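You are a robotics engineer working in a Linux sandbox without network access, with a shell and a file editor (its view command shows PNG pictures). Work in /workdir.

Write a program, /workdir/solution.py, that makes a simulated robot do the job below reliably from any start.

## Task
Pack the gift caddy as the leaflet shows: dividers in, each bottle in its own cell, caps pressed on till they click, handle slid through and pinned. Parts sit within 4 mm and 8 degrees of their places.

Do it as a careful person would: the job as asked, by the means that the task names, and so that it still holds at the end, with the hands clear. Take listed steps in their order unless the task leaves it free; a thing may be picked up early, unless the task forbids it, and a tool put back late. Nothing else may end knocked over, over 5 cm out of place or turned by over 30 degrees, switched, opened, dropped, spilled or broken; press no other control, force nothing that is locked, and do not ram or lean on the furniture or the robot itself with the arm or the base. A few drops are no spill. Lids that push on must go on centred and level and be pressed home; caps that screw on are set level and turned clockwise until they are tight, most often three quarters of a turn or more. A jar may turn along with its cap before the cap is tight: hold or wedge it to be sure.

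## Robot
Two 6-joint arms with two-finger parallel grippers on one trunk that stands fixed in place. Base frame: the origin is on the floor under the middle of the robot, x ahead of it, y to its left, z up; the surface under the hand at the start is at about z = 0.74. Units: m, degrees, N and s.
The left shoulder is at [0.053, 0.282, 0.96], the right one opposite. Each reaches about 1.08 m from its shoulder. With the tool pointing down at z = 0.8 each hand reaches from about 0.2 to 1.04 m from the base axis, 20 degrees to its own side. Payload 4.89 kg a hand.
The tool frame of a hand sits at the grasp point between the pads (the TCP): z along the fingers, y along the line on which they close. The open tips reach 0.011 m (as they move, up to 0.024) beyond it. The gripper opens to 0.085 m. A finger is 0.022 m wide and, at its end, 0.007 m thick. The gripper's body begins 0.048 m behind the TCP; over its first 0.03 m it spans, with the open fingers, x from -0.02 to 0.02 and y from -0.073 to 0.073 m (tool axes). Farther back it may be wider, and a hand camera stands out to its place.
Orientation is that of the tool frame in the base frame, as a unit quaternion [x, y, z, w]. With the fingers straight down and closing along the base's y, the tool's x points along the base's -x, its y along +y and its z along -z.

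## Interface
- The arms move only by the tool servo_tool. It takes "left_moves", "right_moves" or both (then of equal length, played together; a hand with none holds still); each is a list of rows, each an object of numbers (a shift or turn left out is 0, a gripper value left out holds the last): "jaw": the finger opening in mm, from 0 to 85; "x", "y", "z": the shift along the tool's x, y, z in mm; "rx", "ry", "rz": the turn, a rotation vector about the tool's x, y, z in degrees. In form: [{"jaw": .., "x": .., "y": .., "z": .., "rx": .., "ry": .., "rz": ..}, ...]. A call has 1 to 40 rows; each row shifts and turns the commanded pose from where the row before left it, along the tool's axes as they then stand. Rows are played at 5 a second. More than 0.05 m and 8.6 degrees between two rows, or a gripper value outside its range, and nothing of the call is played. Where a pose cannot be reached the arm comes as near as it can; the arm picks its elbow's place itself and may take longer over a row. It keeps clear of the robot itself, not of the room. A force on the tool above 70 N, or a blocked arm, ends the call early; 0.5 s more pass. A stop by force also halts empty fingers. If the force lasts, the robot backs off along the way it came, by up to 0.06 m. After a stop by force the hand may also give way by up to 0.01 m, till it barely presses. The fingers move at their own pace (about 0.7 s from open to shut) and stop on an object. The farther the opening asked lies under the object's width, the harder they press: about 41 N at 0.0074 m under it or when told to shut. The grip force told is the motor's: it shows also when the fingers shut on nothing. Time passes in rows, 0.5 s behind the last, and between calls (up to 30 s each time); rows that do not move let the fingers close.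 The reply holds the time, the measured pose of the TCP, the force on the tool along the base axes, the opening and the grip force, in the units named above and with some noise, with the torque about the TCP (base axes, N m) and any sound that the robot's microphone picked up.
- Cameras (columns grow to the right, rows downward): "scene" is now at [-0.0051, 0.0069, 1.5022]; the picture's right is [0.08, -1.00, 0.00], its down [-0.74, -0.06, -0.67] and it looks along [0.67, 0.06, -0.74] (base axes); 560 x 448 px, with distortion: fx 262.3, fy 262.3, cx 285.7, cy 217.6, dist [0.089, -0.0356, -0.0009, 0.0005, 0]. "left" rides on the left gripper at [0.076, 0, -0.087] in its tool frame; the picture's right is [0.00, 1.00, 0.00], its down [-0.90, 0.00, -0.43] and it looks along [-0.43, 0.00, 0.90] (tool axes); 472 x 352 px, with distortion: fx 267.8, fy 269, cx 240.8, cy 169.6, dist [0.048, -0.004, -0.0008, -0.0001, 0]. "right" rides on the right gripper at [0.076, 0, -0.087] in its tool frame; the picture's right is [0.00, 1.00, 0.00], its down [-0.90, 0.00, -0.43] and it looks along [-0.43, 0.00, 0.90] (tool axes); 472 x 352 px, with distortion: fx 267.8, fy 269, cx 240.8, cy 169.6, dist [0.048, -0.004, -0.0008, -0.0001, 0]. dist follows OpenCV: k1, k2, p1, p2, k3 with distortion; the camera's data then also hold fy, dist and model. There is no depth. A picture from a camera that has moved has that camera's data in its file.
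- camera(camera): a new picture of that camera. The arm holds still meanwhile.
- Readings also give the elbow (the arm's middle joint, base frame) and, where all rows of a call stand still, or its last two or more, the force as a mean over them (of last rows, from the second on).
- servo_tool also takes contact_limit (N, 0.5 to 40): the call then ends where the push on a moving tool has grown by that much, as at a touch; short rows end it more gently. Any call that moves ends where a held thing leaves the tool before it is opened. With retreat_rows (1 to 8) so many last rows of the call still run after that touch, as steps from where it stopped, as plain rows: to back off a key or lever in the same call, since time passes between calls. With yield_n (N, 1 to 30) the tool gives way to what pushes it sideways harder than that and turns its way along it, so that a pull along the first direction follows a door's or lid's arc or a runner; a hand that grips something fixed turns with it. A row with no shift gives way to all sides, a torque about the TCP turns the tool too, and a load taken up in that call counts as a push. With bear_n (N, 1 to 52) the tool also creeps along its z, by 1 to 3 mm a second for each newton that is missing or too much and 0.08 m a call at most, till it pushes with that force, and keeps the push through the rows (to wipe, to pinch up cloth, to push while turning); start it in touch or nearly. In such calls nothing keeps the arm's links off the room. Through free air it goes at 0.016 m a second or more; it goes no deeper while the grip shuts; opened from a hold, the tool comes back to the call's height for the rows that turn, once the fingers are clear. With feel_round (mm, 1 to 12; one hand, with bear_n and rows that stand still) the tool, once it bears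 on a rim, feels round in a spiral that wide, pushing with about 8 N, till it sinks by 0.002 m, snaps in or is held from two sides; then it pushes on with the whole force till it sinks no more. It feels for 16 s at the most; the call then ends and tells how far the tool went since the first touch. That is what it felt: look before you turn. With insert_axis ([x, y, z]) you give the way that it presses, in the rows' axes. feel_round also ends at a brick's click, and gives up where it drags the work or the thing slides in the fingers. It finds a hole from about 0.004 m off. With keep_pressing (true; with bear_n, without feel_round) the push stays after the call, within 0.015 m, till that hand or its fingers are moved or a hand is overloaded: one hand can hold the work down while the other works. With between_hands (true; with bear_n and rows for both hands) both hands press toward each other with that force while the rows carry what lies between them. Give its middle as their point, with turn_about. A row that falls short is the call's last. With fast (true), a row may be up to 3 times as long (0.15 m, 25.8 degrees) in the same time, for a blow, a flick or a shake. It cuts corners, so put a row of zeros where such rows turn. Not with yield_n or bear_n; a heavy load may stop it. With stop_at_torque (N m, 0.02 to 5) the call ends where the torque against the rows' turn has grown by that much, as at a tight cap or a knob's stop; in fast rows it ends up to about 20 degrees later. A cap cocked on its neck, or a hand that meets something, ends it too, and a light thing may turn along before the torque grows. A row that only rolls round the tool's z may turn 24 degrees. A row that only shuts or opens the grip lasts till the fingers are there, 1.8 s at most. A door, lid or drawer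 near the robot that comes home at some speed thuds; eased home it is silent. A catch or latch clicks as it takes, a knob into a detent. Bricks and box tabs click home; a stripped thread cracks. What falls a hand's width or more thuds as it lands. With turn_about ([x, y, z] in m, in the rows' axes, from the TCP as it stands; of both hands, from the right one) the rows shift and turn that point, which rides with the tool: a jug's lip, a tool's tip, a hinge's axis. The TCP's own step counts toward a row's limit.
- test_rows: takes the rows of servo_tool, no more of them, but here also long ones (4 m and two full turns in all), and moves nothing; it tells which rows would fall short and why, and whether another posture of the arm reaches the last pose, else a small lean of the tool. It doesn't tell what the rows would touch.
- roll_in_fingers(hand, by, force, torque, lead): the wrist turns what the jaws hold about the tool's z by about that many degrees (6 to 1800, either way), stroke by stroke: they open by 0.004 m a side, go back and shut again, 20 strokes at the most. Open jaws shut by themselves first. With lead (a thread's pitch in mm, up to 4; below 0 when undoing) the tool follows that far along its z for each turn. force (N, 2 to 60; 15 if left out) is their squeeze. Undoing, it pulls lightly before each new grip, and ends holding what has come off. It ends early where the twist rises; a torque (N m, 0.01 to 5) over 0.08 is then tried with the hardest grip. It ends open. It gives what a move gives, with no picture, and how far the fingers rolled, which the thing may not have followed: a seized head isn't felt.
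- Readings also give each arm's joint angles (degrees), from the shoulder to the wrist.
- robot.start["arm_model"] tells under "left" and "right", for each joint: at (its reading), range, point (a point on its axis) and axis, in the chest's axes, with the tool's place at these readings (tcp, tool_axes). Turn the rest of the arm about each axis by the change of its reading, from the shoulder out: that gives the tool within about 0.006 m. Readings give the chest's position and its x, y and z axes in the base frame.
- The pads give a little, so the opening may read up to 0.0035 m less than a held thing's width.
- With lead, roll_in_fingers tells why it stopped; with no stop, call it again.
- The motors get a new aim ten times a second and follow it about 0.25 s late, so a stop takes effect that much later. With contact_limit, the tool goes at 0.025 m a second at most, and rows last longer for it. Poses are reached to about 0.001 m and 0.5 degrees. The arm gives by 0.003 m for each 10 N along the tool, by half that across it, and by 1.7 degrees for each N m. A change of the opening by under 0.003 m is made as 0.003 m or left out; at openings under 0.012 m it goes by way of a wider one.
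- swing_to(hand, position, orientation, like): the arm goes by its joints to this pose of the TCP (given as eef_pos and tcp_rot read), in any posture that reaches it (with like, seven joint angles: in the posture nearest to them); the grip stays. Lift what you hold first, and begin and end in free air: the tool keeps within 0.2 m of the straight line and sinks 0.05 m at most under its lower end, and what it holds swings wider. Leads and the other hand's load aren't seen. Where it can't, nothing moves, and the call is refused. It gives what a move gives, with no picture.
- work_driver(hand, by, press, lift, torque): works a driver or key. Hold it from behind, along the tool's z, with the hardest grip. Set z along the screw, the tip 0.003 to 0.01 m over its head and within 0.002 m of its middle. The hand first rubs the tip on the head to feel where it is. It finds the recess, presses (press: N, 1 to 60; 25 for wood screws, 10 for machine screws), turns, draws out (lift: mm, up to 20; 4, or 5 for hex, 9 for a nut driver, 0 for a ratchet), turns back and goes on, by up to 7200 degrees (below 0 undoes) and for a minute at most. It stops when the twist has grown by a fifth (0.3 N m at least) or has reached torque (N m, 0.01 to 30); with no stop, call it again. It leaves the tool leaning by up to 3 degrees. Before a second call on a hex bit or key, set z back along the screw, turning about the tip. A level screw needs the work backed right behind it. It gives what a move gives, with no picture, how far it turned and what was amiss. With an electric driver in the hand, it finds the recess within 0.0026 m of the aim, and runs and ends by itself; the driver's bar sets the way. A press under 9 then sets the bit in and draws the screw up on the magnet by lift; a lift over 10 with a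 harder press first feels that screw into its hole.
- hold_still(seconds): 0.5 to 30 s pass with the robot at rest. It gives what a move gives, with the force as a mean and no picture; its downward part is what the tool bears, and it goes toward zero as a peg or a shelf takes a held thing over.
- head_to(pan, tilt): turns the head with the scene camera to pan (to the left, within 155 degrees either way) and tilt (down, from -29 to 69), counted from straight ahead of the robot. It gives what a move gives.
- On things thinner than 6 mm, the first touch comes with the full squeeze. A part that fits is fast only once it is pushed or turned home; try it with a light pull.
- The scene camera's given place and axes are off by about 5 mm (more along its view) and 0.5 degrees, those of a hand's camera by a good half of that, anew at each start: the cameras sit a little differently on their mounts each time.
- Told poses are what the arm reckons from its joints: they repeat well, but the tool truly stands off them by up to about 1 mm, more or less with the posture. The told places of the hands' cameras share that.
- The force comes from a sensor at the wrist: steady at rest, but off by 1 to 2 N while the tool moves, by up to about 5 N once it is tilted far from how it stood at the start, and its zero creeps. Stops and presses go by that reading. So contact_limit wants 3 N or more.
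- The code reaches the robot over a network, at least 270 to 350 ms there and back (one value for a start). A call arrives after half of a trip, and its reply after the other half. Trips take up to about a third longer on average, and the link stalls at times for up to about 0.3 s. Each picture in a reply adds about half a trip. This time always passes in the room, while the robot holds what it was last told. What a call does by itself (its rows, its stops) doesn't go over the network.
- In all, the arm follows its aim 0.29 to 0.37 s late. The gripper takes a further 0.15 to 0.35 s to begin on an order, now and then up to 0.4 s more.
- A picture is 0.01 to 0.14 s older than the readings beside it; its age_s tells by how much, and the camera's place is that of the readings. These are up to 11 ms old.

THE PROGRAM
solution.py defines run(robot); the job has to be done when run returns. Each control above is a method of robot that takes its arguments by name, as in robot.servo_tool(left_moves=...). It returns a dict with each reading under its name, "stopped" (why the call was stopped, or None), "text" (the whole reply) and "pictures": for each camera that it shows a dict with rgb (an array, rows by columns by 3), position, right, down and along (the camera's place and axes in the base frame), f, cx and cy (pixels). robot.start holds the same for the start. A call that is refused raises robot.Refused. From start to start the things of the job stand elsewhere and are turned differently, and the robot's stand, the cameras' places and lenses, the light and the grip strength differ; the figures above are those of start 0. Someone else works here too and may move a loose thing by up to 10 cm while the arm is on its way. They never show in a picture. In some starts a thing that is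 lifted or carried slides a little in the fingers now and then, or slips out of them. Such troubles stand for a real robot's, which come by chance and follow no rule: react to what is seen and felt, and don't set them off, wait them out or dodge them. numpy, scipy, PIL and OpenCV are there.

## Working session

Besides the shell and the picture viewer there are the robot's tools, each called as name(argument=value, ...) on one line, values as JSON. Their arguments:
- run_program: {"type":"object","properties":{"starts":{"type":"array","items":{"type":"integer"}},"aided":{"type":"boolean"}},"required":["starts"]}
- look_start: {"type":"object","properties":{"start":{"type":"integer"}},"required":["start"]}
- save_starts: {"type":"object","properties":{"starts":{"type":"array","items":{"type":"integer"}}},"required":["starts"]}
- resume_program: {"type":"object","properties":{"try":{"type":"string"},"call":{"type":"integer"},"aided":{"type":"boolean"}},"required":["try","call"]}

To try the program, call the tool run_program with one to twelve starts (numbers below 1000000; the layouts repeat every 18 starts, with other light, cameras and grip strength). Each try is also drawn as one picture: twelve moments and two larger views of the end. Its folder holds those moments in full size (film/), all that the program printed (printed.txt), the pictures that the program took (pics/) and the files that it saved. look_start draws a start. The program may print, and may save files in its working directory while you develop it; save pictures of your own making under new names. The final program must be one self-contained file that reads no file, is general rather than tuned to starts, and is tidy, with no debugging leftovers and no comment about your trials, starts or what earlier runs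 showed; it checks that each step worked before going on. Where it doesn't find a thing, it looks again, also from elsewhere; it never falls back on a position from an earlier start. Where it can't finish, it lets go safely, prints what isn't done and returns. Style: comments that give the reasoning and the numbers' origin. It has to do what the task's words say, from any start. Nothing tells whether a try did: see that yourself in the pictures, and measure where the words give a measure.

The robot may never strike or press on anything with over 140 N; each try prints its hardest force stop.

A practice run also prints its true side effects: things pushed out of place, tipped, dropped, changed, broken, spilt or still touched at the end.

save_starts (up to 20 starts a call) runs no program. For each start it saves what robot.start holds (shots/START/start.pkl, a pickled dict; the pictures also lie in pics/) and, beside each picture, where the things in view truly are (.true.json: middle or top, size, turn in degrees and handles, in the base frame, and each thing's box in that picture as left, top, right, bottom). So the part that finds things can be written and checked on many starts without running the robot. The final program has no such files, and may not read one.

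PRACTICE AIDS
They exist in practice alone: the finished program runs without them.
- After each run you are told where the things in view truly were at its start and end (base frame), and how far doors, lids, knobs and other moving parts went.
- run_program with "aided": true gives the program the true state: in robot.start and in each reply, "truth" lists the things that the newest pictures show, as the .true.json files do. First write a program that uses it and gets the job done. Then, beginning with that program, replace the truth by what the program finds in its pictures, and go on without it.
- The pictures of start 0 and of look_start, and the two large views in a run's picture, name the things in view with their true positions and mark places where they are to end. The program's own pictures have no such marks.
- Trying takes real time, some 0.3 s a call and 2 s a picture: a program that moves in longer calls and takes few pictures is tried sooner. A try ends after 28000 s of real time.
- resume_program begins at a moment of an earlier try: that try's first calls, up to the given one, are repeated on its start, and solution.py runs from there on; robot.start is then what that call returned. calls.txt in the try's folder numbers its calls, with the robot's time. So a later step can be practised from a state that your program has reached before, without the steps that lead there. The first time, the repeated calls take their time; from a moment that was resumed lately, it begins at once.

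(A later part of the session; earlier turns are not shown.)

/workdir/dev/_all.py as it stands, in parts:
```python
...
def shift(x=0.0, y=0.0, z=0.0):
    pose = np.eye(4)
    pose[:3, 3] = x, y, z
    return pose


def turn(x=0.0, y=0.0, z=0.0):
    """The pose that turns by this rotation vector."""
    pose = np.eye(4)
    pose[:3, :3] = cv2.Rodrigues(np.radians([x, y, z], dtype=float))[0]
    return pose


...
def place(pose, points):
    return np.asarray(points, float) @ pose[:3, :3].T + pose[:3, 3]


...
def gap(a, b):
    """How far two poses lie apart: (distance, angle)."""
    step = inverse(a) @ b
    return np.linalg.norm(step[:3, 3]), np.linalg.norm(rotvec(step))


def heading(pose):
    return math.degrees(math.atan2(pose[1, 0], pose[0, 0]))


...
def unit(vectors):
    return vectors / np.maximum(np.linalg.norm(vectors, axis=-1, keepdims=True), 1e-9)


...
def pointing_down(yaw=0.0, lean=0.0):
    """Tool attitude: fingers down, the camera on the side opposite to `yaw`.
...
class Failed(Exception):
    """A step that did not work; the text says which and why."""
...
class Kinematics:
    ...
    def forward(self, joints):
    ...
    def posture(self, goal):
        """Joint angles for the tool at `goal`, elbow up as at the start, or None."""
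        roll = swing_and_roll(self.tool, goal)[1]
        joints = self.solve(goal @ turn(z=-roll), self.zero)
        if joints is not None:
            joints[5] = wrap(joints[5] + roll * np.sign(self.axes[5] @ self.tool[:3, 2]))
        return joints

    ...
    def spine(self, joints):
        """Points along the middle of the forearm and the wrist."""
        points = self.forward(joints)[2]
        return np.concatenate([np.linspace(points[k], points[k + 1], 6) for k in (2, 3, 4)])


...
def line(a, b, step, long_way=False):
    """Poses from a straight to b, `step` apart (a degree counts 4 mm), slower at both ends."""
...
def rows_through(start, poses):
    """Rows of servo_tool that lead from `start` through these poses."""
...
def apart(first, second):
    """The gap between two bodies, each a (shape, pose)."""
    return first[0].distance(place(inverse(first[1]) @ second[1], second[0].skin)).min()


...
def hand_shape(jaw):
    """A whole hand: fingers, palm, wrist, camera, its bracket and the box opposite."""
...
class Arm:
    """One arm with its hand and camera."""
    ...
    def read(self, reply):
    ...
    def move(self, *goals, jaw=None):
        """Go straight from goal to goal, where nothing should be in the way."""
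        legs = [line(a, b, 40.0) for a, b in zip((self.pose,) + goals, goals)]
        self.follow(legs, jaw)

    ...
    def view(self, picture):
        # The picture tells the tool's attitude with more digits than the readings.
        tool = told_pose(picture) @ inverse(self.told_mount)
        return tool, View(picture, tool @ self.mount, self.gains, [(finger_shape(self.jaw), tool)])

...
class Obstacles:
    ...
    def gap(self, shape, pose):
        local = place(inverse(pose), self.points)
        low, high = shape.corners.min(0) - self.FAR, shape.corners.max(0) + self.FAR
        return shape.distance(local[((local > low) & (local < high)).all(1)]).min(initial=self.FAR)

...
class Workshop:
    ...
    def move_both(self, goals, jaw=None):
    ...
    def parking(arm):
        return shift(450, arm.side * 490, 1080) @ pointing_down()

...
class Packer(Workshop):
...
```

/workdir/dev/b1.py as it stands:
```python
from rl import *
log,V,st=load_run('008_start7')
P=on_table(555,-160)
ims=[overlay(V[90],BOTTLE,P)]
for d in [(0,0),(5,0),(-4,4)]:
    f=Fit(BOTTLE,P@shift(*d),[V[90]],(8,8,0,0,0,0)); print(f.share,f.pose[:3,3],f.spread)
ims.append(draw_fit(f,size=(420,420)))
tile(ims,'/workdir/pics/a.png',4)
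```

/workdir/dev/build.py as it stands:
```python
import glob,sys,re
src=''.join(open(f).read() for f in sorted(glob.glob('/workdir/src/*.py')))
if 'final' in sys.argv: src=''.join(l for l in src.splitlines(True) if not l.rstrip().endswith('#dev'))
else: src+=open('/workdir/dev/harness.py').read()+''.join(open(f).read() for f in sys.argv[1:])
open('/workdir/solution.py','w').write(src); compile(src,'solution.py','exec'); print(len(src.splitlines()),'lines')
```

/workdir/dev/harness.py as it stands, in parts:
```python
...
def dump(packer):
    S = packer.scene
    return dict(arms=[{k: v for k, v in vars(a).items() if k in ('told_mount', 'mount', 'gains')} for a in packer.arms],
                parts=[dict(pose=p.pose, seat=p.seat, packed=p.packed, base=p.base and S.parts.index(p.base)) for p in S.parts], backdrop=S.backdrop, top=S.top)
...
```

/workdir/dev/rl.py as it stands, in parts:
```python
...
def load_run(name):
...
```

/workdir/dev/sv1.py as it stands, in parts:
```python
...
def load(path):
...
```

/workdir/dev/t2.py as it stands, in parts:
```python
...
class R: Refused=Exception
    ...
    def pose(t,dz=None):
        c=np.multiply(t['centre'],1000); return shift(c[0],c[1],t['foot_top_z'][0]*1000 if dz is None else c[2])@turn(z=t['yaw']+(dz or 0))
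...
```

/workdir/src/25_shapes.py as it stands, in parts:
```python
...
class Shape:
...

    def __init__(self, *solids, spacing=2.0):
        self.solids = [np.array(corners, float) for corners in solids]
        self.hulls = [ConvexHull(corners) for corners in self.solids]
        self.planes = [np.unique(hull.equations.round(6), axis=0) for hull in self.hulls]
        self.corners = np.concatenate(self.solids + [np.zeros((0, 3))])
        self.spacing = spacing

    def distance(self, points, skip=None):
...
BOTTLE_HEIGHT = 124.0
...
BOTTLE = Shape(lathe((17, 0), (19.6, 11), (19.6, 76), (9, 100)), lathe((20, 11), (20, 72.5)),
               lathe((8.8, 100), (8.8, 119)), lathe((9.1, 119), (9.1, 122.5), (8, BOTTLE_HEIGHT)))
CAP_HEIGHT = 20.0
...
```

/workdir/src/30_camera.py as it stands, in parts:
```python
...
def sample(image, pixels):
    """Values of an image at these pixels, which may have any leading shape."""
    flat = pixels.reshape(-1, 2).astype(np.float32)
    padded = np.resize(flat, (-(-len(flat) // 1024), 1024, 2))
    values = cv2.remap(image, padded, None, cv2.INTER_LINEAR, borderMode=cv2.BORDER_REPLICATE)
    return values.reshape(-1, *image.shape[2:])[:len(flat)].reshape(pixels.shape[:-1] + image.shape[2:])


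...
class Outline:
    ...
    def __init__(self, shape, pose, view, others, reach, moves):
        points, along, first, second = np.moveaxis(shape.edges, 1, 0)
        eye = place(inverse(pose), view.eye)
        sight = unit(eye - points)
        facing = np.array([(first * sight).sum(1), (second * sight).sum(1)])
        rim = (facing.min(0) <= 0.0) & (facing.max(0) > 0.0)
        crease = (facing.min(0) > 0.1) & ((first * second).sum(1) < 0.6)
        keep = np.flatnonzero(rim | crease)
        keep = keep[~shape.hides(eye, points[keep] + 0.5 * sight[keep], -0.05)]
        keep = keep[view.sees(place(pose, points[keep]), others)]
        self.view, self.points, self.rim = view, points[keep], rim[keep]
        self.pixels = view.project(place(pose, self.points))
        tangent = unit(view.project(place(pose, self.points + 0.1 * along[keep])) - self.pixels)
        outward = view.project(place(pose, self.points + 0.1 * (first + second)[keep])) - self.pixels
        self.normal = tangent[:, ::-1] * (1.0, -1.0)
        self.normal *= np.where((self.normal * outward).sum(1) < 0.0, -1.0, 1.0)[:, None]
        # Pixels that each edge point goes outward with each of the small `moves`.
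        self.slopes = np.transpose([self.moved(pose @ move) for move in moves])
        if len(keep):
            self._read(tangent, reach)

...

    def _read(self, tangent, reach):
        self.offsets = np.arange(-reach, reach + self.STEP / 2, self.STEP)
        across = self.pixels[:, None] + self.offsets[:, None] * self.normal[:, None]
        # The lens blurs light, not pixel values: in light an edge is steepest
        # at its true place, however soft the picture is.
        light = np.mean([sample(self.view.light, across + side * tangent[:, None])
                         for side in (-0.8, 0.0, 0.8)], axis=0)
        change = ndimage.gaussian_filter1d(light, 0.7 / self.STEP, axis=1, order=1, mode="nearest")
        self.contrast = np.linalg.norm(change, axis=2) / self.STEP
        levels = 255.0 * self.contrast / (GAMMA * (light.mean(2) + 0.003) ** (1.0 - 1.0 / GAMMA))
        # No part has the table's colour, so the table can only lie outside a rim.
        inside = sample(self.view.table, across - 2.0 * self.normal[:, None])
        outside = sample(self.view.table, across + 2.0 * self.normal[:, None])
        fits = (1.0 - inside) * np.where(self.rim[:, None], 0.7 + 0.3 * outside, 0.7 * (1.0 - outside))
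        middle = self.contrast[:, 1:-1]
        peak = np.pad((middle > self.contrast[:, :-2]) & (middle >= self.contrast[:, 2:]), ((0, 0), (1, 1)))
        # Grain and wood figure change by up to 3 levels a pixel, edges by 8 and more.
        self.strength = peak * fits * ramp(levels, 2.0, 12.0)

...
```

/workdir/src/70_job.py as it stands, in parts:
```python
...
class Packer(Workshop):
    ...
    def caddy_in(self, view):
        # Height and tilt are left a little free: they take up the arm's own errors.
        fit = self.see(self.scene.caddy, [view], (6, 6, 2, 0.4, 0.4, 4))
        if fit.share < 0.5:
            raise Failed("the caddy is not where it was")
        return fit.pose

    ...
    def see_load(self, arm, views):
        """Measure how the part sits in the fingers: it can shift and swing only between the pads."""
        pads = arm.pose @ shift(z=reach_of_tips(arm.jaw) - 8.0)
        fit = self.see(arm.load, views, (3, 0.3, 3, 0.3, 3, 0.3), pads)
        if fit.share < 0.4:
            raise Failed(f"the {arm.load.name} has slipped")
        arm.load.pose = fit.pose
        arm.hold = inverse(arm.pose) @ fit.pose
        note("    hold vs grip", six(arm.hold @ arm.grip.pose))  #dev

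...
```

View /workdir/pics/a.png

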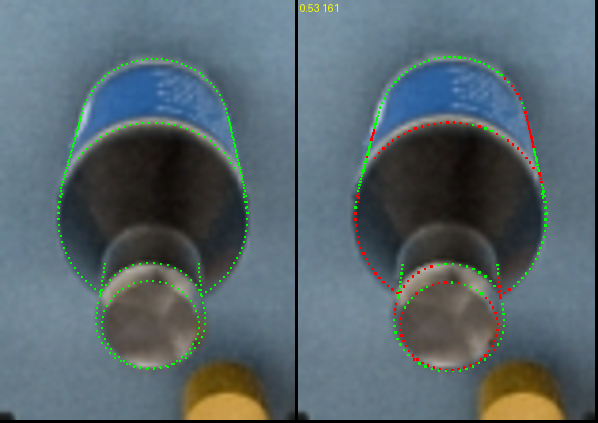

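```bash
cd /workdir && python3 - <<'E'
p='src/25_shapes.py'; s=open(p).read()
s=s.replace("(9.1, 122.5), (8, BOTTLE_HEIGHT)))","(9.1, 122.5), (7.7, BOTTLE_HEIGHT)),\n               opacity=0.6)")
s=s.replace("def __init__(self, *solids, spacing=2.0):","def __init__(self, *solids, spacing=2.0, opacity=1.0):")
s=s.replace("        self.spacing = spacing\n","        self.spacing, self.opacity = spacing, opacity\n")
open(p,'w').write(s)
p='src/30_camera.py'; s=open(p).read()
s=s.replace("self._read(tangent, reach)","self._read(tangent, reach, shape.opacity)").replace("def _read(self, tangent, reach):","def _read(self, tangent, reach, opacity):")
s=s.replace('''        # No part has the table's colour, so the table can only lie outside a rim.
        inside = sample(self.view.table, across - 2.0 * self.normal[:, None])
        outside = sample(self.view.table, across + 2.0 * self.normal[:, None])''','''        # No part has the table's colour, so it can only lie outside a rim, or behind glass.
        inside = opacity * sample(self.view.table, across - 2.0 * self.normal[:, None])
        outside = opacity * sample(self.view.table, across + 2.0 * self.normal[:, None])''')
open(p,'w').write(s)
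p='src/70_job.py'; s=open(p).read()
s=s.replace("        if fit.share < 0.5:\n            raise Failed(f\"the {part.name} is not where","        if fit.share < 0.4:\n            raise Failed(f\"the {part.name} is not where")
open(p,'w').write(s)
E
python3 dev/b1.py; python3 dev/resume.py 008_start7 5
```

```text
0.841897233201581 [ 555.47 -159.55  740.  ] [0.14 0.09 0.   0.   0.   0.  ]
0.841897233201581 [ 555.51 -159.55  740.  ] [0.15 0.09 0.   0.   0.   0.  ]
0.8142292490118577 [ 555.55 -159.52  740.  ] [0.15 0.09 0.   0.   0.   0.  ]
1575 lines
resume 008_start7 call 88
```

resume_program(try="008_start7", call=88)

```text
start 7: the program ran to its end; ended at 796 s after 258 calls; force stops 0; side effects: none; picture: runs/009_start7/film.png
truly, at the start (base frame, m): gift caddy middle [0.881, -0.169, 0.825], turned -11.0 degrees; long divider middle [0.657, 0.335, 0.771], turned -109.0 degrees; short divider middle [0.624, 0.347, 0.771], turned -109.0 degrees; short divider middle [0.591, 0.358, 0.771], turned -109.0 degrees; purple soy miniature middle [0.896, 0.053, 0.802], turned 22.0 degrees; red chilli oil miniature middle [0.825, -0.328, 0.802], turned 110.0 degrees; yellow sesame oil miniature middle [0.605, 0.106, 0.802], turned 171.0 degrees; blue vinegar miniature middle [0.555, -0.16, 0.802], turned 119.0 degrees; green pepper oil miniature middle [0.89, -0.058, 0.802], turned -150.0 degrees; white rice wine miniature middle [0.732, -0.225, 0.802], turned -63.0 degrees; caddy handle middle [0.788, 0.438, 0.748], turned -108.0 degrees; handle pin middle [0.903, 0.452, 0.749], turned 1.0 degrees; gift cap middle [0.603, 0.004, 0.75], turned 158.0 degrees; gift cap middle [0.763, 0.021, 0.75], turned 88.0 degrees; gift cap middle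 [0.62, 0.177, 0.75], turned -178.0 degrees; gift cap middle [0.716, 0.037, 0.75], turned 129.0 degrees
truly, at the end (base frame, m): gift caddy middle [0.702, -0.06, 0.825], turned -15.0 degrees; short divider middle [0.68, -0.054, 0.773], turned 75.0 degrees; short divider middle [0.725, -0.066, 0.773], turned -105.0 degrees; purple soy miniature middle [0.653, -0.07, 0.81], turned 156.0 degrees; red chilli oil miniature middle [0.697, -0.083, 0.81], turned 139.0 degrees; yellow sesame oil miniature middle [0.74, -0.094, 0.81], turned 171.0 degrees; green pepper oil miniature middle [0.708, -0.038, 0.81], turned -150.0 degrees; white rice wine miniature middle [0.753, -0.048, 0.81], turned 86.0 degrees; caddy handle middle [0.7, -0.059, 0.891], turned -15.0 degrees; handle pin middle [0.782, -0.082, 0.903], turned 0.0 degrees; gift cap middle [0.708, -0.038, 0.865], turned -126.0 degrees; gift cap middle [0.697, -0.083, 0.865], turned -150.0 degrees; gift cap middle [0.753, -0.048, 0.865], turned -117.0 degrees; gift cap middle [0.74, -0.094, 0.865], turned 89.0 degrees; gift cap middle [0.653, -0.07, 0.865], turned -9.0 degrees; leaflet middle [1.06, 0.159, 0.873], turned -95.0 degrees
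```

```bash
cd /workdir && cut -c1-170 runs/009_start7/log.txt | grep -v "caddy 0\.\|travel\|^.*=== " | sed 's/ spread.*//' | head -60
```

```text
[88 0s] plan blue bottle 8.4 right
[90 203s]     fit1 blue bottle 0.83/211 moved [0.2 0.4 0.  0.  0.  0. ]
[93 208s]   grasp [ 0.   0.2  0.4 -0.  -0.1 -0.1] w 18.0 [0.6 0.2 0.1]
[96 214s]     fit3 blue bottle 0.88/165 moved [-1.3  0.3  0.1  0.1  0.3  0. ]
[96 214s]     hold vs grip [ 0.6  0.1 -0.5 -0.1  0.3 -0. ]
[96 214s]   off [  5.4  -1.8 108.6  -0.1   0.4  -0.1]
[98 218s]     fit5 blue bottle 0.90/103 moved [-0.7 -1.   0.1 -0.3  0.4  0. ]
[98 218s]     hold vs grip [ 0.6 -0.3 -0.6  0.2  0.6 -0. ]
[98 218s]   off [-0.9 -1.6 56.7 -0.3  0.7 -0.1]
[99 225s]   end [ 1.1 -0.6  0.1 -0.2 -0.2 -0. ] [-0.1 -0.7  3.7]
[102 229s]     fit7 blue bottle 0.90/72 moved [0.7 0.3 0.2 0.  0.  0. ]
[102 229s] plan green bottle 18.5 right
[104 236s]     fit8 green bottle 0.91/225 moved [1.2 0.8 0.  0.  0.  0. ]
[107 242s]   grasp [ 0.3  0.3 -0.7  0.4  0.2  0.4] w 18.0 [ 0.5  0.4 -0.1]
[110 248s]     fit10 green bottle 0.90/168 moved [-0.5  0.8 -1.9  0.4  0.4  0. ]
[110 248s]     hold vs grip [-1.   0.   2.5 -0.4  0.4 -0.1]
[110 248s]   off [ -1.    1.2 109.6   0.2   0.7  -0.2]
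[112 252s]     fit12 green bottle 0.86/160 moved [ 0.2  0.   0.3  0.  -0.2  0. ]
[112 252s]     hold vs grip [-0.7 -0.   2.2 -0.4  0.2 -0.1]
[112 252s]   off [ 0.3  0.2 56.6  0.1 -0.3  0.6]
[113 259s]   end [ 0.5  0.3 -0.8  0.3 -0.3  0. ] [ 0.7 -0.4  2.4]
[116 263s]     fit14 green bottle 0.83/187 moved [ 0.6  0.2  3.  -0.   0.   0. ]
[116 263s] plan white bottle 8.4 right
[118 269s]     fit15 white bottle 0.91/229 moved [-0.6 -0.3  0.   0.   0.   0. ]
[121 275s]   grasp [ 0.1 -0.7 -0.6  0.1 -0.2 -0.1] w 18.0 [0.3 0.5 0. ]
[124 282s]     fit17 white bottle 0.91/167 moved [-0.2  0.7  1.2  0.3 -0.4 -0. ]
[124 282s]     hold vs grip [ 1.   0.1 -0.6 -0.3 -0.4  0. ]
[124 282s]   off [  6.5   2.9 111.2   0.4  -0.8  -0.1]
[126 287s]     fit19 white bottle 0.89/101 moved [-1.8  0.1 -0.4  0.1  1.1 -0. ]
[126 287s]     hold vs grip [ 0.4  0.1 -0.1 -0.3  0.7  0. ]
[126 287s]   off [-1.6 -0.5 56.1 -0.   1.1 -0.2]
[127 294s]   end [-0.9 -0.2  0.1  0.   0.4  0.3] [0.  0.9 2.2]
[130 298s]     fit21 white bottle 0.82/65 moved [ 1.2 -0.6 -1.6  0.  -0.   0. ]
[130 298s] plan purple bottle 9.5 right
[132 304s]     fit22 purple bottle 0.91/262 moved [-0.8  0.   0.   0.   0.   0. ]
[135 309s]   grasp [ 0.7  0.5  0.1  0.1  0.2 -0.3] w 17.7 [1.6 0.3 0.2]
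[138 316s]     fit24 purple bottle 0.85/211 moved [ 2.  -0.   1.  -0.1 -2.1 -0. ]
[138 316s]     hold vs grip [ 1.6  0.2 -1.6  0.1 -2.1 -0. ]
[138 316s]   off [ -5.4   0.4 112.5  -0.1  -1.8   0. ]
[140 321s]     fit26 purple bottle 0.85/210 moved [-0.1 -0.5  0.1 -0.   0.   0. ]
[140 321s]     hold vs grip [ 1.6 -0.2 -1.7  0.1 -2.  -0. ]
[140 321s]   off [ 0.9 -1.5 56.5 -0.2  0.  -0. ]
[141 328s]    stop right stopped in row 24 (right hand): the force on the tool changed by as much as [-0.1  0.6 -1.1]
[141 328s]   end [ 0.  -0.3  2.  -0.2 -0.   0. ] [-0.1  0.6 -1.1]
[144 331s]     fit28 purple bottle 0.85/173 moved [-1.6  0.6  0.6 -0.   0.  -0. ]
[144 331s] plan red bottle 13.4 right
[146 336s]     fit29 red bottle 0.95/241 moved [-0.2 -0.6  0.   0.   0.   0. ]
[149 342s]   grasp [-0.6  0.   0.2  0.5 -0.5 -0.3] w 18.0 [0.6 0.1 0.1]
[152 347s]     fit31 red bottle 0.94/188 moved [-1.4  1.   0.5  0.5  0.3 -0. ]
[152 347s]     hold vs grip [ 1.3 -0.1 -0.7 -0.5  0.3  0. ]
[152 347s]   off [ -1.6   1.5 110.5   0.9   0.7  -0.2]
[154 352s]     fit33 red bottle 0.92/184 moved [-0.   0.1  0.5  0.  -0.1 -0. ]
[154 352s]     hold vs grip [ 1.6 -0.1 -1.2 -0.5  0.2  0. ]
[154 352s]   off [ 0.8 -0.5 57.3 -0.  -0.2  0.2]
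[155 359s]    stop right stopped in row 25 (right hand): the force on the tool changed by as much as [0.  1.  0.2]
[155 359s]   end [-0.  -0.2  1.4  0.  -0.   0.1] [0.  1.  0.2]
[158 362s]     fit35 red bottle 0.88/179 moved [ 0.9 -0.3  2.6 -0.  -0.  -0. ]
[158 362s] plan yellow bottle 8.4 left
[161 370s]     fit36 yellow bottle 0.92/233 moved [-0.1 -0.4  0.   0.   0.   0. ]
[164 376s]   grasp [-0.2  0.4  0.2  0.   0.1  0. ] w 17.7 [-0.1 -0.4  1.4]
```

View /workdir/runs/009_start7/film.png

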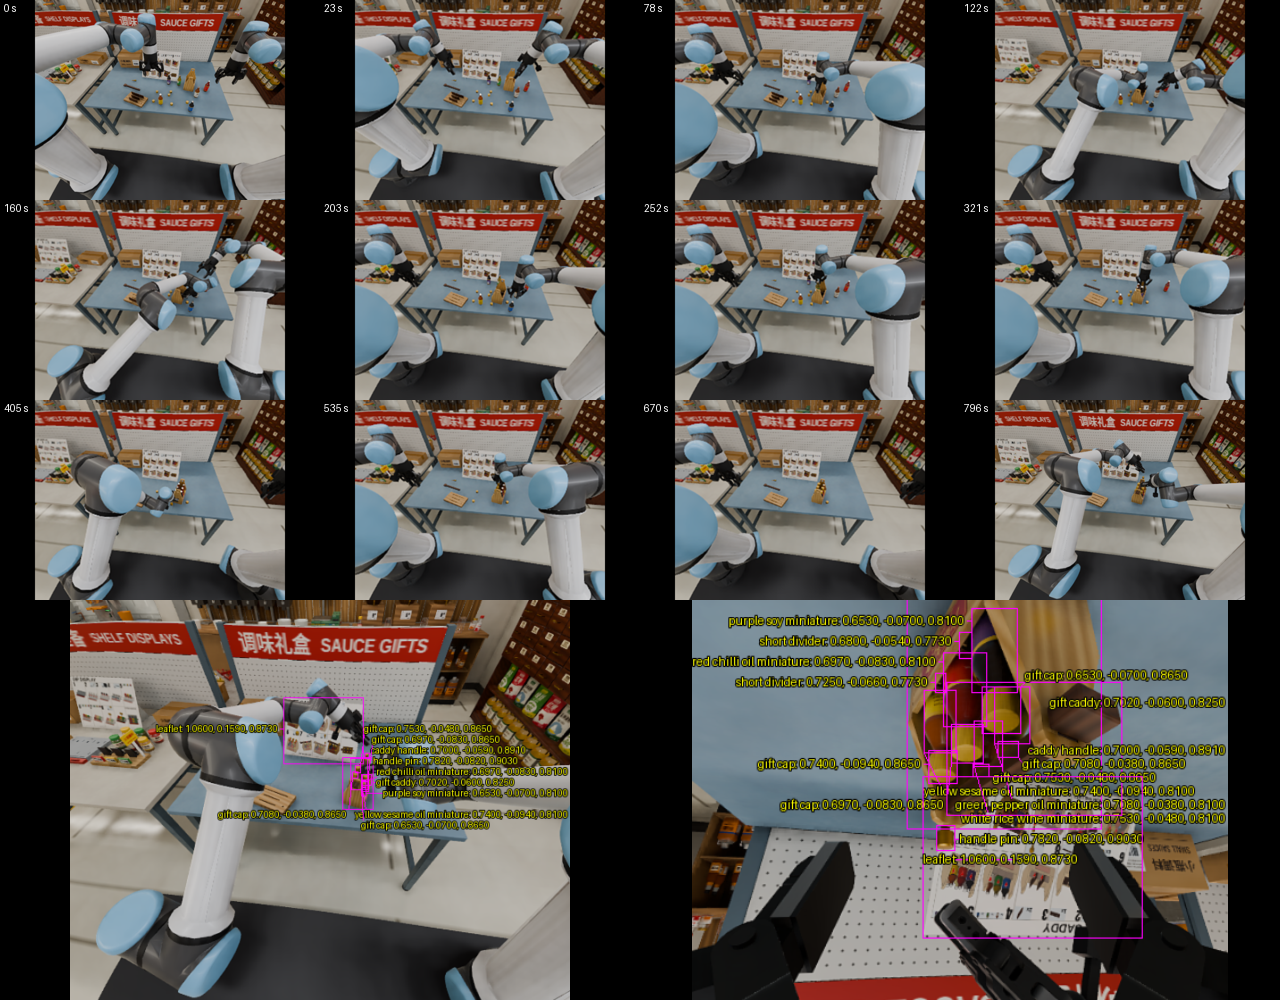

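```bash
cd /workdir && awk '/=== step 11/,/=== step 13/' runs/009_start7/log.txt | cut -c1-190 | grep -v "caddy 0\.\|travel\|   stop" | sed 's/ spread.*//'; grep said runs/009_start7/log.txt | cut -c1-150; awk '/=== step 17/,0' runs/009_start7/log.txt | cut -c1-190 | grep -v " caddy 0\.\|   stop"
```

```text
[173 397s] === step 11
[173 397s] plan cap 6.8 left
[175 405s]     fit43 cap 0.96/158 moved [-1.  -0.1  0.   0.   0.  -0. ]
[178 411s]   grasp [-0.6  0.3 -0.   0.1  0.1  0.1] w 24.8 [1.2 1.8 2.4]
[181 419s]     fit45 blue bottle 0.85/138 moved [ 0.3  0.1  0.  -0.  -0.   0. ]
[181 419s]     fit46 cap 0.96/113 moved [ 1.5  0.  -0.8  0.   0.6  0. ]
[181 419s]     hold vs grip [-0.5  0.   1.6 -0.   0.6  0. ]
[181 419s]   off [ 3.1 -0.2 43.4 -0.   0.6 -0.3]
[183 422s]     fit48 blue bottle 0.89/110 moved [-0.2 -0.3  0.4 -0.   0.  -0. ]
[183 422s]     fit49 cap 0.95/112 moved [ 0.7 -0.1 -0.3 -0.1  0.  -0. ]
[183 422s]     hold vs grip [-0.9 -0.   2.3  0.   0.6 -0. ]
[183 422s]   off [ 0.2  0.5 23.1 -0.2  0.2 -1.4]
[184 427s]   end [ 0.8  0.2  1.8  0.3 -0.  -0.4] [-1.8 -1.8  7.6]
[185 429s]   press [ 0.6  0.2  1.6  0.4 -0.1 -0.3] [-3.4 -2.1 17.3]
[186 431s]    said ['heard: snap']
[186 431s]   press [ 0.6  0.5 -0.2  0.5 -0.4 -0.4] [-4.8 -2.6 22.2]
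[187 433s]   press [ 0.7  0.5 -2.5  0.5 -0.4 -0.4] [-4.5 -1.9 26.6]
[188 435s]   press [ 0.5  0.5 -4.7  0.6 -0.4 -0.4] [-4.5 -1.8 31. ]
[189 437s]   press [-0.   0.6 -8.1  0.4 -0.4 -0.3] [-4.3 -1.2 30.3]
[190 439s]   press [ -0.5   0.4 -12.2   0.3  -0.4  -0.3] [-4.8 -0.8 30.6]
[191 440s]   press [ -0.8   0.5 -17.7   0.5  -0.3  -0.4] [-1.7 -0.4 25.3]
[192 442s]   press [ -1.1   0.7 -18.    0.7  -0.1  -0.3] [-4.1  0.3 34.8]
[195 447s]     fit51 cap 0.98/160 moved [ 1.3 -0.3 -0.6 -0.   0.  -0. ]
[195 447s] === step 12
[195 447s] plan cap 6.8 left
[197 457s]     fit52 cap 0.94/116 moved [-0.3  0.2  0.   0.   0.   0. ]
[200 462s]   grasp [-0.4  0.1 -0.8  0.2  0.1  0.2] w 24.8 [-0.8 -0.5  0.9]
[203 470s]     fit54 green bottle 0.93/126 moved [ 0.1  0.2  0.  -0.  -0.   0. ]
[203 470s]     fit55 cap 0.97/97 moved [-0.4 -0.1 -2.7 -0.   1.2  0. ]
[203 470s]     hold vs grip [-1.  -0.1  3.3  0.   1.2  0. ]
[203 470s]   off [-0.8 -0.9 42.7 -0.2  0.9  0.5]
[205 472s]     fit57 green bottle 0.97/117 moved [ 0.2  0.1  0.  -0.  -0.   0. ]
[205 472s]     fit58 cap 0.96/102 moved [ 0.  -0.1 -0.4 -0.1  0.1 -0. ]
[205 472s]     hold vs grip [-1.2 -0.1  3.7  0.1  1.3  0.1]
[205 472s]   off [-0.3  0.1 23.6 -0.2  0.   0. ]
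[206 478s]   end [ 0.3  0.3  0.4  0.4  0.2 -0. ] [0.3 1.8 4.9]
[207 480s]   press [-0.4  0.8  0.3  0.4  0.4  0.1] [-0.6  2.5 12. ]
[208 482s]   press [-0.6  1.1  0.2  0.4  0.8  0.2] [-0.9  3.7 18.8]
[209 484s]    said ['heard: snap']
[209 484s]   press [-1.1  1.4 -1.3  0.5  1.1  0. ] [-1.7  2.8 23.7]
[210 485s]   press [-1.5  1.4 -3.3  0.4  1.2  0.2] [-1.5  3.5 26.7]
[211 487s]   press [-1.7  1.2 -5.8  0.4  1.2  0.2] [-2.   4.  28.6]
[212 489s]   press [-2.   1.4 -8.6  0.5  1.5  0.3] [-1.2  4.2 30.8]
[213 491s]   press [ -1.7   1.1 -13.5   0.3   1.3   0.2] [-1.   4.4 30.2]
[214 493s]   press [ -1.9   1.2 -17.4   0.3   1.3   0.2] [-0.5  3.6 30.4]
[217 498s]     fit60 cap 0.92/114 moved [-0.7  0.6 -0.  -0.   0.   0. ]
[217 498s] === step 13
[186 431s]    said ['heard: snap']
[209 484s]    said ['heard: snap']
[232 539s]    said ['heard: snap']
[253 589s]    said ['heard: snap']
[277 647s]    said ['heard: snap']
[300 700s]    said ['heard: snap']
[308 714s] === step 17
[308 714s] plan handle 5.0 left
[308 714s] lookout 22 0.8
[308 714s]   travel right [ 538.3 -159.1  967.9] room 26 h 190 False
[309 718s]   travel left [818.9 533.2 827. ] room 40 h 140 False
[311 722s]     fit97 handle 0.90/238 moved [ 0.7 -0.4  0.   0.   0.   0. ] spread [0.2 0.1 0.  0.  0.  0.1]
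[314 728s]   grasp [-0.6 -0.5  0.1 -0.2 -0.3  0.1] w 31.9 [-0.3  0.1  0.7]
[315 729s]   travel left [410.3  17.3 907.6] room 17 h 190 False
[318 735s]     fit100 handle 0.95/505 moved [ 2.1 -0.3 -1.7  0.2  0.2 -0.2] spread [0.1 0.1 0.2 0.2 0.1 0.1]
[318 735s]     hold vs grip [-0.9 -0.1  2.  -0.1  0.2  0.2]
[318 735s]   off [-201.8   -0.5   -4.7    0.5   -0.4    0.1]
[321 738s]     fit103 handle 0.91/488 moved [-1.  -0.3  0.4  0.2  0.  -0.1] spread [0.2 0.1 0.2 0.2 0.1 0.1]
[321 738s]     hold vs grip [-0.1 -0.3  1.2 -0.3  0.3  0.4]
[321 738s]   off [-183.6   -0.    -0.2    0.1   -0.2   -0.2]
[323 752s]   end [-0.8 -0.3 -1.7 -0.1  0.4 -0.1] [-1.2  2.3  0.6]
[327 756s]     fit106 handle 0.88/421 moved [-0.6  0.1 -0.5  0.   0.   0. ] spread [0.2 0.1 0.1 0.  0.  0. ]
[327 756s] === step 18
[327 756s] plan pin 6.4 left
[327 756s] lookout 26 0.63
[327 756s]   travel left [ 450.  490. 1080.] room 40 h 140 False
[328 762s]   travel right [ 605.6 -109.2  987.5] room 40 h 140 False
[329 764s]   travel left [903.7 417.  825.9] room 15 h 190 False
[331 768s]     fit107 pin 0.81/160 moved [-0.5  0.2  0.   0.   0.  -0.2] spread [0.1 0.1 0.  0.  0.  0.3]
[334 774s]   grasp [ 0.2  0.4 -0.2 -0.1  0.  -0.1] w 18.0 [ 0.8 -0.6 -0.5]
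[335 776s]   travel left [783.2 -64.3 988.7] room 16 h 140 False
[338 780s]     fit110 handle 0.87/391 moved [-0.2 -0.5 -0.   0.   0.  -0. ] spread [0.1 0.1 0.1 0.  0.  0. ]
[338 780s]     fit111 pin 0.83/269 moved [ 0.1  0.9 -0.2  0.1 -0.4  0.5] spread [0.2 0.1 0.2 0.3 0.4 0.3]
[338 780s]     hold vs grip [-0.5 -0.5  0.5  0.4  0.4 -0.3]
[338 780s]   off [-49.6   0.1   0.    0.1  -0.6   0.4]
[341 784s]     fit114 handle 0.89/391 moved [ 0.   0.2 -0.2  0.  -0.   0. ] spread [0.1 0.1 0.1 0.  0.  0. ]
[341 784s]     fit115 pin 0.80/250 moved [ 0.2  0.1 -0.7 -0.  -0.6  0. ] spread [0.2 0.1 0.2 0.3 0.4 0.3]
[341 784s]     hold vs grip [-1.3 -0.6  1.3  0.4  1.  -0.3]
[341 784s]   off [-26.5   0.1  -0.5   0.2  -0.4  -0.2]
[342 790s]   end [-0.5 -0.2 -0.2 -0.3  0.3  0.3] [-0.9  1.4  4.9]
[346 795s]     fit118 pin 0.88/228 moved [ 0.3 -0.4 -0.5 -0.  -0.   0. ] spread [0.1 0.1 0.2 0.  0.  0. ]
```

```bash
cd /workdir && cat dev/t2.py; cat > dev/c1.py <<'E'
from rl import *
log,V,st=load_run('008_start0')
class R: start=log[0][2]
arms=[Arm(R,'left'),Arm(R,'right')]
for i in (49,50,51,52):
    n,kw,r=log[i]
    if n=='camera': continue
    for a in arms: a.read(r)
    a,b=arms
    print(i,a.pose[:3,3],b.pose[:3,3],a.joints,b.joints)
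    A,B=a.kinematics.spine(a.joints),b.kinematics.spine(b.joints)
    D=cdist(A,B); print(' spine-spine',D.min(),np.unravel_index(D.argmin(),D.shape),'hand-hand',apart((hand_shape(a.jaw),a.pose),(hand_shape(b.jaw),b.pose)),cdist(place(a.pose,hand_shape(a.jaw).skin),place(b.pose,hand_shape(b.jaw).skin)).min(),
      'a hand-b spine',cdist(place(a.pose,hand_shape(a.jaw).skin),B).min(),cdist(place(b.pose,hand_shape(b.jaw).skin),A).min())
    print(a.kinematics.forward(a.joints)[2]); 
print(log[51][2]['text']); print(log[51][2].keys())
log,V,st=load_run('009_start7')
for i,(n,kw,r) in enumerate(log[:40]):
    if n=='servo_tool': print(i+88,list(kw)[1:],r['right_wrist_force'],r['right_wrist_torque'],r['right_gripper_force'])
E
python3 dev/c1.py
```

```text
import sys; sys.path.insert(0,'/workdir'); import os; os.system('python3 /workdir/dev/build.py')
from solution import *
import solution
solution.note=lambda *a:0
class R: Refused=Exception
def from_truth(s):
    st=pickle.load(open(f'/workdir/shots/{s}/start.pkl','rb')); r=R(); r.start=st; P=Packer(r)
    import glob,json
    th={}
    for f in sorted(glob.glob(f'/workdir/shots/{s}/pics/*.true.json')):
        j=json.load(open(f)); j=j if isinstance(j,list) else j['things']
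        for t in j:
            if not any(np.allclose(t['centre'],u['centre']) for u in th.setdefault(t['name'],[])): th[t['name']].append(t)
    def pose(t,dz=None):
        c=np.multiply(t['centre'],1000); return shift(c[0],c[1],t['foot_top_z'][0]*1000 if dz is None else c[2])@turn(z=t['yaw']+(dz or 0))
    S=P.scene; S.caddy.pose=pose(th['gift caddy'][0]); L=pose(th['long divider'][0]); S.rack.pose=L@shift(0,-35,-6)
    for d,y in zip(S.dividers,(35,0,-35)): d.pose=S.rack.pose@shift(0,y,6)
    for b in S.bottles:
        k=[n for n in th if n.startswith(b.name.split()[0])]
        if k: b.pose=pose(th[k[0]][0])
    for c,t in zip(S.caps,th['gift cap']): c.pose=pose(t)
    if 'caddy handle' in th: S.handle.pose=pose(th['caddy handle'][0],0)
    if 'handle pin' in th: S.pin.pose=pose(th['handle pin'][0],90)
    return P
if __name__=='__main__':
    ims=[]
    for s in range(18):
        P=from_truth(s); im=Image.new('RGB',(290,230),'white'); d=ImageDraw.Draw(im)
        def px(p): return (290-(p[1]+450)/4,230-(p[0]-300)/4)
        for p in P.scene.parts:
            if p.pose is None: continue
            q=place(p.pose,p.kind.shape.corners)[:,:2]; d.polygon([px(a) for a in q[ConvexHull(q).vertices]],outline='black',fill={'caddy':'orange','cap':'gold','rack':'wheat'}.get(p.name,'gray'))
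        for x in (400,600,800,1000): d.line([px((x,-450)),px((x,700))],fill='lightblue')
        d.line([px((300,0)),px((1200,0))],fill='lightblue'); d.text((2,2),str(s),fill='red'); ims.append(im)
    W=Image.new('RGB',(293*5,233*4))
    for i,im in enumerate(ims): W.paste(im,(i%5*293,i//5*233))
    W.save('/workdir/pics/a.png')
    P=from_truth(0); st=on_table(620,75,-90)
    ob=Obstacles(place(st,CADDY.skin))
    for p in P.scene.dividers+[P.scene.handle,P.scene.pin]: print(p.name,P.best_seat(P.arms[0],p,p.kind.grips[0],st,ob)[0])
51 [535.3 153.8 829.6] [340.7 194.7 964. ] [  8.7  20.2 119.3 141.7  76.3  98.7] [ 66.1  27.1  97.1 143.  125.7  59.8]
 spine-spine 190.0199463273094 (np.int64(11), np.int64(17)) hand-hand 116.53754033888927 127.46884543962702 a hand-b spine 228.15579982720124 106.18732385839266
[[  60.1   420.2   960.  ]
 [  39.2   283.83  960.  ]
 [ 204.03  391.08 1358.84]
 [ 455.77  352.55 1060.75]
 [ 436.5   227.07 1060.75]
 [ 535.46  187.94  967.48]]
52 [535.3 153.8 829.6] [340.7 194.7 964. ] [  8.7  20.2 119.3 141.6  76.3  98.7] [ 66.1  27.1  97.1 143.  125.7  59.8]
 spine-spine 190.0199342222993 (np.int64(11), np.int64(17)) hand-hand 115.53754033888926 126.54535463244825 a hand-b spine 228.15579982720124 106.18731567665247
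[[  60.1   420.2   960.  ]
 [  39.2   283.83  960.  ]
 [ 204.03  391.08 1358.84]
 [ 455.77  352.55 1060.75]
 [ 436.5   227.07 1060.75]
 [ 535.3   187.96  967.3 ]]
t: 123.6
left_eef_pos: [0.5353, 0.1538, 0.8296]
left_tcp_rot: [-0.701, 0.703, -0.086, -0.085]
left_wrist_force: [0.6, 0.1, 2.5]
left_wrist_torque: [0.07, 0.08, -0.02]
left_grip_width: 0.0041
left_gripper_force: 36.4
left_joint angles: [8.7, 20.2, 0.0, 119.3, 141.7, 76.3, 98.7]
left_elbow: [0.2041, 0.3909, 1.359]
left hand out of reach, approached as far as the arm can: row 17 (row 17: the arm would meet the other arm; short by 0.005 m and 0.0 degrees)
right_eef_pos: [0.3407, 0.1947, 0.964]
right_tcp_rot: [-0.001, 0.94, 0.001, 0.34]
right_wrist_force: [-1.1, 0.6, -0.2]
right_wrist_torque: [-0.11, -0.18, -0.02]
right_grip_width: 0.0852
right_gripper_force: 0.1
right_joint angles: [66.1, 27.1, 0.0, 97.1, 143.0, 125.7, 59.8]
right_elbow: [0.132, -0.2401, 1.338]
left joints allow a turn about the tool's z of: [270.0, -70.0]
chest position: [0.0001, 0.0002, 0.96]
chest axes: [[1.0, 0.0, 0.0], [0.0, 1.0, 0.0], [0.0, 0.0, 1.0]]
head pan, tilt: [4.9, 48.0]
dict_keys(['stopped', 'text', 't', 'left_eef_pos', 'left_tcp_rot', 'left_wrist_force', 'left_wrist_torque', 'left_grip_width', 'left_gripper_force', 'left_joint angles', 'left_elbow', 'left hand out of reach, approached as far as the arm can', 'right_eef_pos', 'right_tcp_rot', 'right_wrist_force', 'right_wrist_torque', 'right_grip_width', 'right_gripper_force', 'right_joint angles', 'right_elbow', "left joints allow a turn about the tool's z of", 'chest position', 'chest axes', 'head pan, tilt', 'pictures'])
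89 ['fast'] [0.4, 0.6, -0.4] [-0.09, 0.04, 0.0] 0.1
91 ['fast'] [0.5, 0.2, -0.3] [-0.02, 0.07, 0.0] 0.0
92 ['fast'] [0.6, 0.2, 0.3] [-0.02, 0.07, 0.0] 0.1
93 [] [0.6, 0.2, 0.1] [-0.04, 0.07, 0.0] 24.6
94 ['fast'] [0.9, 0.2, -2.4] [-0.05, 0.09, -0.01] 24.9
95 ['fast'] [0.6, 0.5, -2.3] [-0.08, 0.07, -0.02] 24.8
97 ['contact_limit'] [0.2, 0.5, -2.0] [-0.07, 0.01, 0.0] 25.0
99 ['contact_limit'] [-0.1, -0.7, 3.7] [0.02, 0.12, 0.01] 24.7
100 [] [0.3, 0.4, -0.3] [-0.05, 0.04, -0.01] 0.0
101 ['fast'] [0.4, 0.3, -0.1] [-0.03, 0.07, -0.02] 0.0
103 ['fast'] [1.3, 0.5, 0.6] [-0.07, 0.17, -0.03] 0.1
105 ['fast'] [1.2, 0.6, -0.2] [-0.08, 0.15, -0.01] 0.0
106 ['fast'] [0.9, 0.6, -0.2] [-0.11, 0.12, -0.04] 0.1
107 [] [0.5, 0.4, -0.1] [-0.07, 0.07, -0.02] 24.7
108 ['fast'] [1.0, 0.1, -1.5] [-0.03, 0.14, -0.01] 24.3
109 ['fast'] [0.8, 0.1, -1.8] [-0.01, 0.1, 0.01] 25.1
111 ['contact_limit'] [1.0, 0.4, -1.8] [-0.07, 0.14, 0.01] 24.2
113 ['contact_limit'] [0.7, -0.4, 2.4] [0.04, 0.11, -0.02] 24.0
114 [] [1.1, -0.1, 0.3] [0.0, 0.14, -0.02] 0.1
115 ['fast'] [1.3, 0.5, -0.2] [-0.05, 0.16, -0.04] 0.1
117 ['fast'] [0.9, 0.7, 0.4] [-0.12, 0.12, -0.01] 0.1
119 ['fast'] [0.5, 0.5, -0.3] [-0.07, 0.07, -0.01] 0.1
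120 ['fast'] [0.6, 0.7, -0.4] [-0.11, 0.07, -0.02] 0.0
121 [] [0.3, 0.5, 0.0] [-0.1, 0.2, -0.02] 24.9
122 ['fast'] [0.8, 0.6, -2.5] [-0.11, 0.11, -0.01] 24.4
123 ['fast'] [1.1, 0.3, -2.7] [-0.03, 0.13, 0.0] 25.0
125 ['contact_limit'] [0.6, 0.6, -1.9] [-0.07, 0.07, 0.0] 24.6
127 ['contact_limit'] [0.0, 0.9, 2.2] [-0.16, 0.1, -0.01] 25.3
```

```bash
cd /workdir && cat > dev/probe.py <<'E'

def _run(robot):
    P=Packer(robot); L,R=P.arms; rng=np.random.default_rng(1); out=[]
    P.move_both([P.parking(a) for a in P.arms])
    for pose,jaw in [(shift(620,100,1060)@pointing_down(-90,14),4),(shift(650,60,1060)@pointing_down(0,43),4),(shift(650,60,1060)@pointing_down(90,-45),40),(shift(600,60,1060)@pointing_down(90,43),4)]:
        L.move(P.parking(L)); L.move(shift(550,300,1080)@pointing_down(heading(pose@turn(y=180))),pose,jaw=jaw)
        for k in range(45):
            goal=shift(*(pose[:3,3]+rng.uniform(-1,1,3)*(110,60,60)+(0,-20,10)))@pointing_down(rng.uniform(-170,100),rng.choice([0,-25,-40,-45,45]))
            away=shift(*(unit(np.r_[rng.uniform(-.6,.6),-1,0])*330))@goal
            poses=line(R.pose,away,100)+line(away,goal,20)
            r=robot.test_rows(right_moves=rows_through(R.pose,poses)[:40])
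            out.append((L.pose,L.joints,jaw,poses,r['text'],{k:v for k,v in r.items() if k!='pictures'}))
    pickle.dump(out,open('probe.pkl','wb')); print(out[0][4][:600]); print(out[5][4][:600])
E
python3 dev/build.py dev/probe.py
```

```text
1580 lines
```

run_program(starts=[0], aided=true)

```text
start 0: the program ran to its end; ended at 92 s after 189 calls; force stops 0; side effects: none; picture: runs/010_start0/film.png
truly, at the start (base frame, m): gift caddy middle [0.805, 0.104, 0.825], turned 179.0 degrees; long divider middle [0.625, 0.433, 0.771], turned -91.0 degrees; short divider middle [0.59, 0.433, 0.771], turned -91.0 degrees; short divider middle [0.555, 0.434, 0.771], turned -91.0 degrees; purple soy miniature middle [0.541, -0.069, 0.802], turned 170.0 degrees; red chilli oil miniature middle [0.619, -0.166, 0.802], turned -137.0 degrees; yellow sesame oil miniature middle [0.731, 0.012, 0.802], turned 165.0 degrees; blue vinegar miniature middle [0.628, -0.237, 0.802], turned -30.0 degrees; green pepper oil miniature middle [0.804, 0.227, 0.802], turned -35.0 degrees; white rice wine miniature middle [0.821, -0.098, 0.802], turned -56.0 degrees; caddy handle middle [0.76, 0.488, 0.748], turned 148.0 degrees; handle pin middle [0.776, 0.348, 0.749], turned -5.0 degrees; gift cap middle [0.729, -0.101, 0.75], turned 22.0 degrees; gift cap middle [0.622, 0.162, 0.75], turned -115.0 degrees; gift cap middle [0.6, 0.071, 0.75], turned -154.0 degrees; gift cap middle [0.651, -0.002, 0.75], turned -7.0 degrees
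truly, at the end (base frame, m): gift caddy middle [0.805, 0.104, 0.825], turned 179.0 degrees; long divider middle [0.625, 0.433, 0.771], turned -91.0 degrees; short divider middle [0.59, 0.433, 0.771], turned -91.0 degrees; short divider middle [0.555, 0.434, 0.771], turned -91.0 degrees; purple soy miniature middle [0.541, -0.069, 0.802], turned 170.0 degrees; red chilli oil miniature middle [0.619, -0.166, 0.802], turned -137.0 degrees; yellow sesame oil miniature middle [0.731, 0.012, 0.802], turned 165.0 degrees; blue vinegar miniature middle [0.628, -0.237, 0.802], turned -30.0 degrees; green pepper oil miniature middle [0.804, 0.227, 0.802], turned -35.0 degrees; white rice wine miniature middle [0.821, -0.098, 0.802], turned -56.0 degrees; caddy handle middle [0.76, 0.488, 0.748], turned 148.0 degrees; handle pin middle [0.776, 0.348, 0.749], turned -5.0 degrees; gift cap middle [0.729, -0.101, 0.75], turned 22.0 degrees; gift cap middle [0.622, 0.162, 0.75], turned -115.0 degrees; gift cap middle [0.6, 0.071, 0.75], turned -154.0 degrees; gift cap middle [0.651, -0.002, 0.75], turned -7.0 degrees
right hand would fall short: row 19, 20, 21, 22, 23 (row 19: the arm would meet the other arm; short by 0.006 m and 0.0 degrees; no clear posture reaches the last pose from here; it does with the tool turned by [-2.0, -27.0, -13.0] degrees about the base axes)
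right hand would fall short: row 12, 13, 14, 15, 16, 17, 18, 19, 20, 21, 22, 23, 24, 25 (row 12: the arm would meet the other arm; short by 0.017 m and 0.0 degrees; no clear posture reaches the last pose from here)
```

```bash
cd /workdir && cat > dev/c2.py <<'E'
from rl import *
import re
out=pickle.load(open('runs/010_start0/probe.pkl','rb')); log=pickle.load(open('runs/010_start0/log.pkl','rb'))
class R: start=log[0][2]
L,Rr=Arm(R,'left'),Arm(R,'right')
def chain(k,j):
    T,ax,P=k.forward(j); pts=list(P[2:])+[place(T,(0,0,-100)),T[:3,3]]
    return [np.linspace(a,b,12) for a,b in zip(pts,pts[1:])]
rows=[]; why={}
for lp,lj,jaw,poses,text,r in out:
    m=re.search(r'\(row (\d+): ([^;]*); short by ([\d.]+) m',text)
    why[m and m.group(2)]=why.get(m and m.group(2),0)+1
    if not m or 'other arm' not in m.group(2): continue
    k=int(m.group(1))-1; a,b=poses[k-1],poses[k]; d=gap(a,b)[0]; sh=float(m.group(3))*1000
    if d>25 or d<1: continue
    T=b.copy(); T[:3,3]-=unit((b-a)[:3,3])*min(sh,d); j=Rr.kinematics.posture(T)
    if j is None: continue
    A,B=chain(L.kinematics,lj),chain(Rr.kinematics,j)
    D=np.array([[cdist(x,y).min() for y in B] for x in A]); i=np.unravel_index(D.argmin(),D.shape)
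    hh=cdist(place(lp,hand_shape(jaw).skin),place(T,hand_shape(85).skin)).min()
    rows.append((i,D.min(),hh,np.linalg.norm(lp[:3,3]-T[:3,3]),D))
print(why)
import collections; G=collections.defaultdict(list)
for i,d,hh,t,D in rows: G[tuple(map(int,i))].append((round(d),round(hh)))
for i in sorted(G): print(i,sorted(G[i]))
E
python3 dev/c2.py
```

```text
{'the arm would meet the other arm': 90, 'joint 3 at its end (1 is at the shoulder)': 10, None: 73, 'joint 6 at its end (1 is at the shoulder)': 7}
(1, 1) [(140, 48), (143, 2), (147, 1), (149, 0)]
(1, 2) [(87, 14), (137, 1), (145, 2), (147, 0), (148, 1), (155, 2), (156, 2), (156, 2), (157, 2), (159, 1), (162, 1), (162, 2), (165, 0), (168, 1)]
(2, 1) [(150, 3), (152, 1), (165, 10), (168, 1)]
(2, 2) [(84, 1), (85, 2), (88, 2), (96, 4), (106, 1), (110, 0), (112, 1), (125, 3), (126, 2), (130, 22), (131, 1), (135, 16), (135, 16), (146, 1), (149, 3), (149, 5), (154, 2), (155, 1), (155, 1), (159, 24), (164, 24)]
(2, 3) [(103, 1), (103, 1), (108, 1), (134, 1)]
(2, 4) [(95, 1), (115, 2), (124, 1), (124, 1), (133, 0), (135, 2), (137, 1), (139, 2)]
(3, 2) [(111, 1), (136, 1), (137, 6)]
(3, 3) [(65, 1), (75, 1)]
(4, 2) [(121, 2), (122, 2), (137, 2), (146, 1)]
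(4, 3) [(114, 2), (129, 2), (131, 3)]
(4, 4) [(10, 1), (17, 1), (17, 1), (49, 1), (51, 1), (54, 1), (65, 1), (73, 2), (76, 1), (77, 2), (85, 2), (101, 1), (128, 4)]
```

```bash
cd /workdir && sed -i 's/pts=list(P\[2:\])+\[place(T,(0,0,-100)),T\[:3,3\]\]/pts=list(P[2:5])+[place(T,(0,0,-238)),place(T,(0,0,-142)),T[:3,3]]/; s/D=np.array(\[\[cdist(x,y).min() for y in B\] for x in A\]);/D=np.array([[cdist(x,y).min() for y in B] for x in A]); D[3:,3:]+=np.array([[0,30],[30,999]]);/' dev/c2.py && python3 dev/c2.py
```

```text
{'the arm would meet the other arm': 90, 'joint 3 at its end (1 is at the shoulder)': 10, None: 73, 'joint 6 at its end (1 is at the shoulder)': 7}
(0, 2) [(97, 1)]
(1, 2) [(88, 22), (100, 1), (100, 2), (103, 16), (105, 3), (106, 24), (107, 4), (116, 48)]
(1, 3) [(85, 1), (85, 14), (88, 2), (91, 4)]
(2, 1) [(105, 3), (108, 24), (109, 10)]
(2, 2) [(83, 1), (85, 2), (87, 0), (90, 1), (90, 3), (92, 2), (97, 1), (98, 16), (100, 1), (100, 3), (103, 2), (104, 5), (105, 1), (105, 6), (106, 1), (106, 1), (107, 1), (108, 2), (109, 1), (112, 0)]
(2, 3) [(80, 1), (80, 1), (80, 2), (81, 1), (88, 1), (91, 2), (94, 1), (95, 1), (100, 1), (101, 1), (101, 2), (102, 2), (103, 0), (105, 1), (107, 1), (109, 0), (109, 2)]
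(2, 4) [(89, 1), (93, 1), (99, 2), (103, 2), (103, 2), (104, 2), (108, 1), (124, 1), (124, 2), (127, 0)]
(3, 2) [(88, 1), (105, 1)]
(3, 3) [(55, 1), (67, 1), (76, 1), (78, 1), (79, 1), (87, 1), (99, 2), (103, 2), (146, 1)]
(4, 2) [(97, 1), (118, 2), (136, 2), (139, 2), (144, 2)]
(4, 3) [(79, 1)]
```

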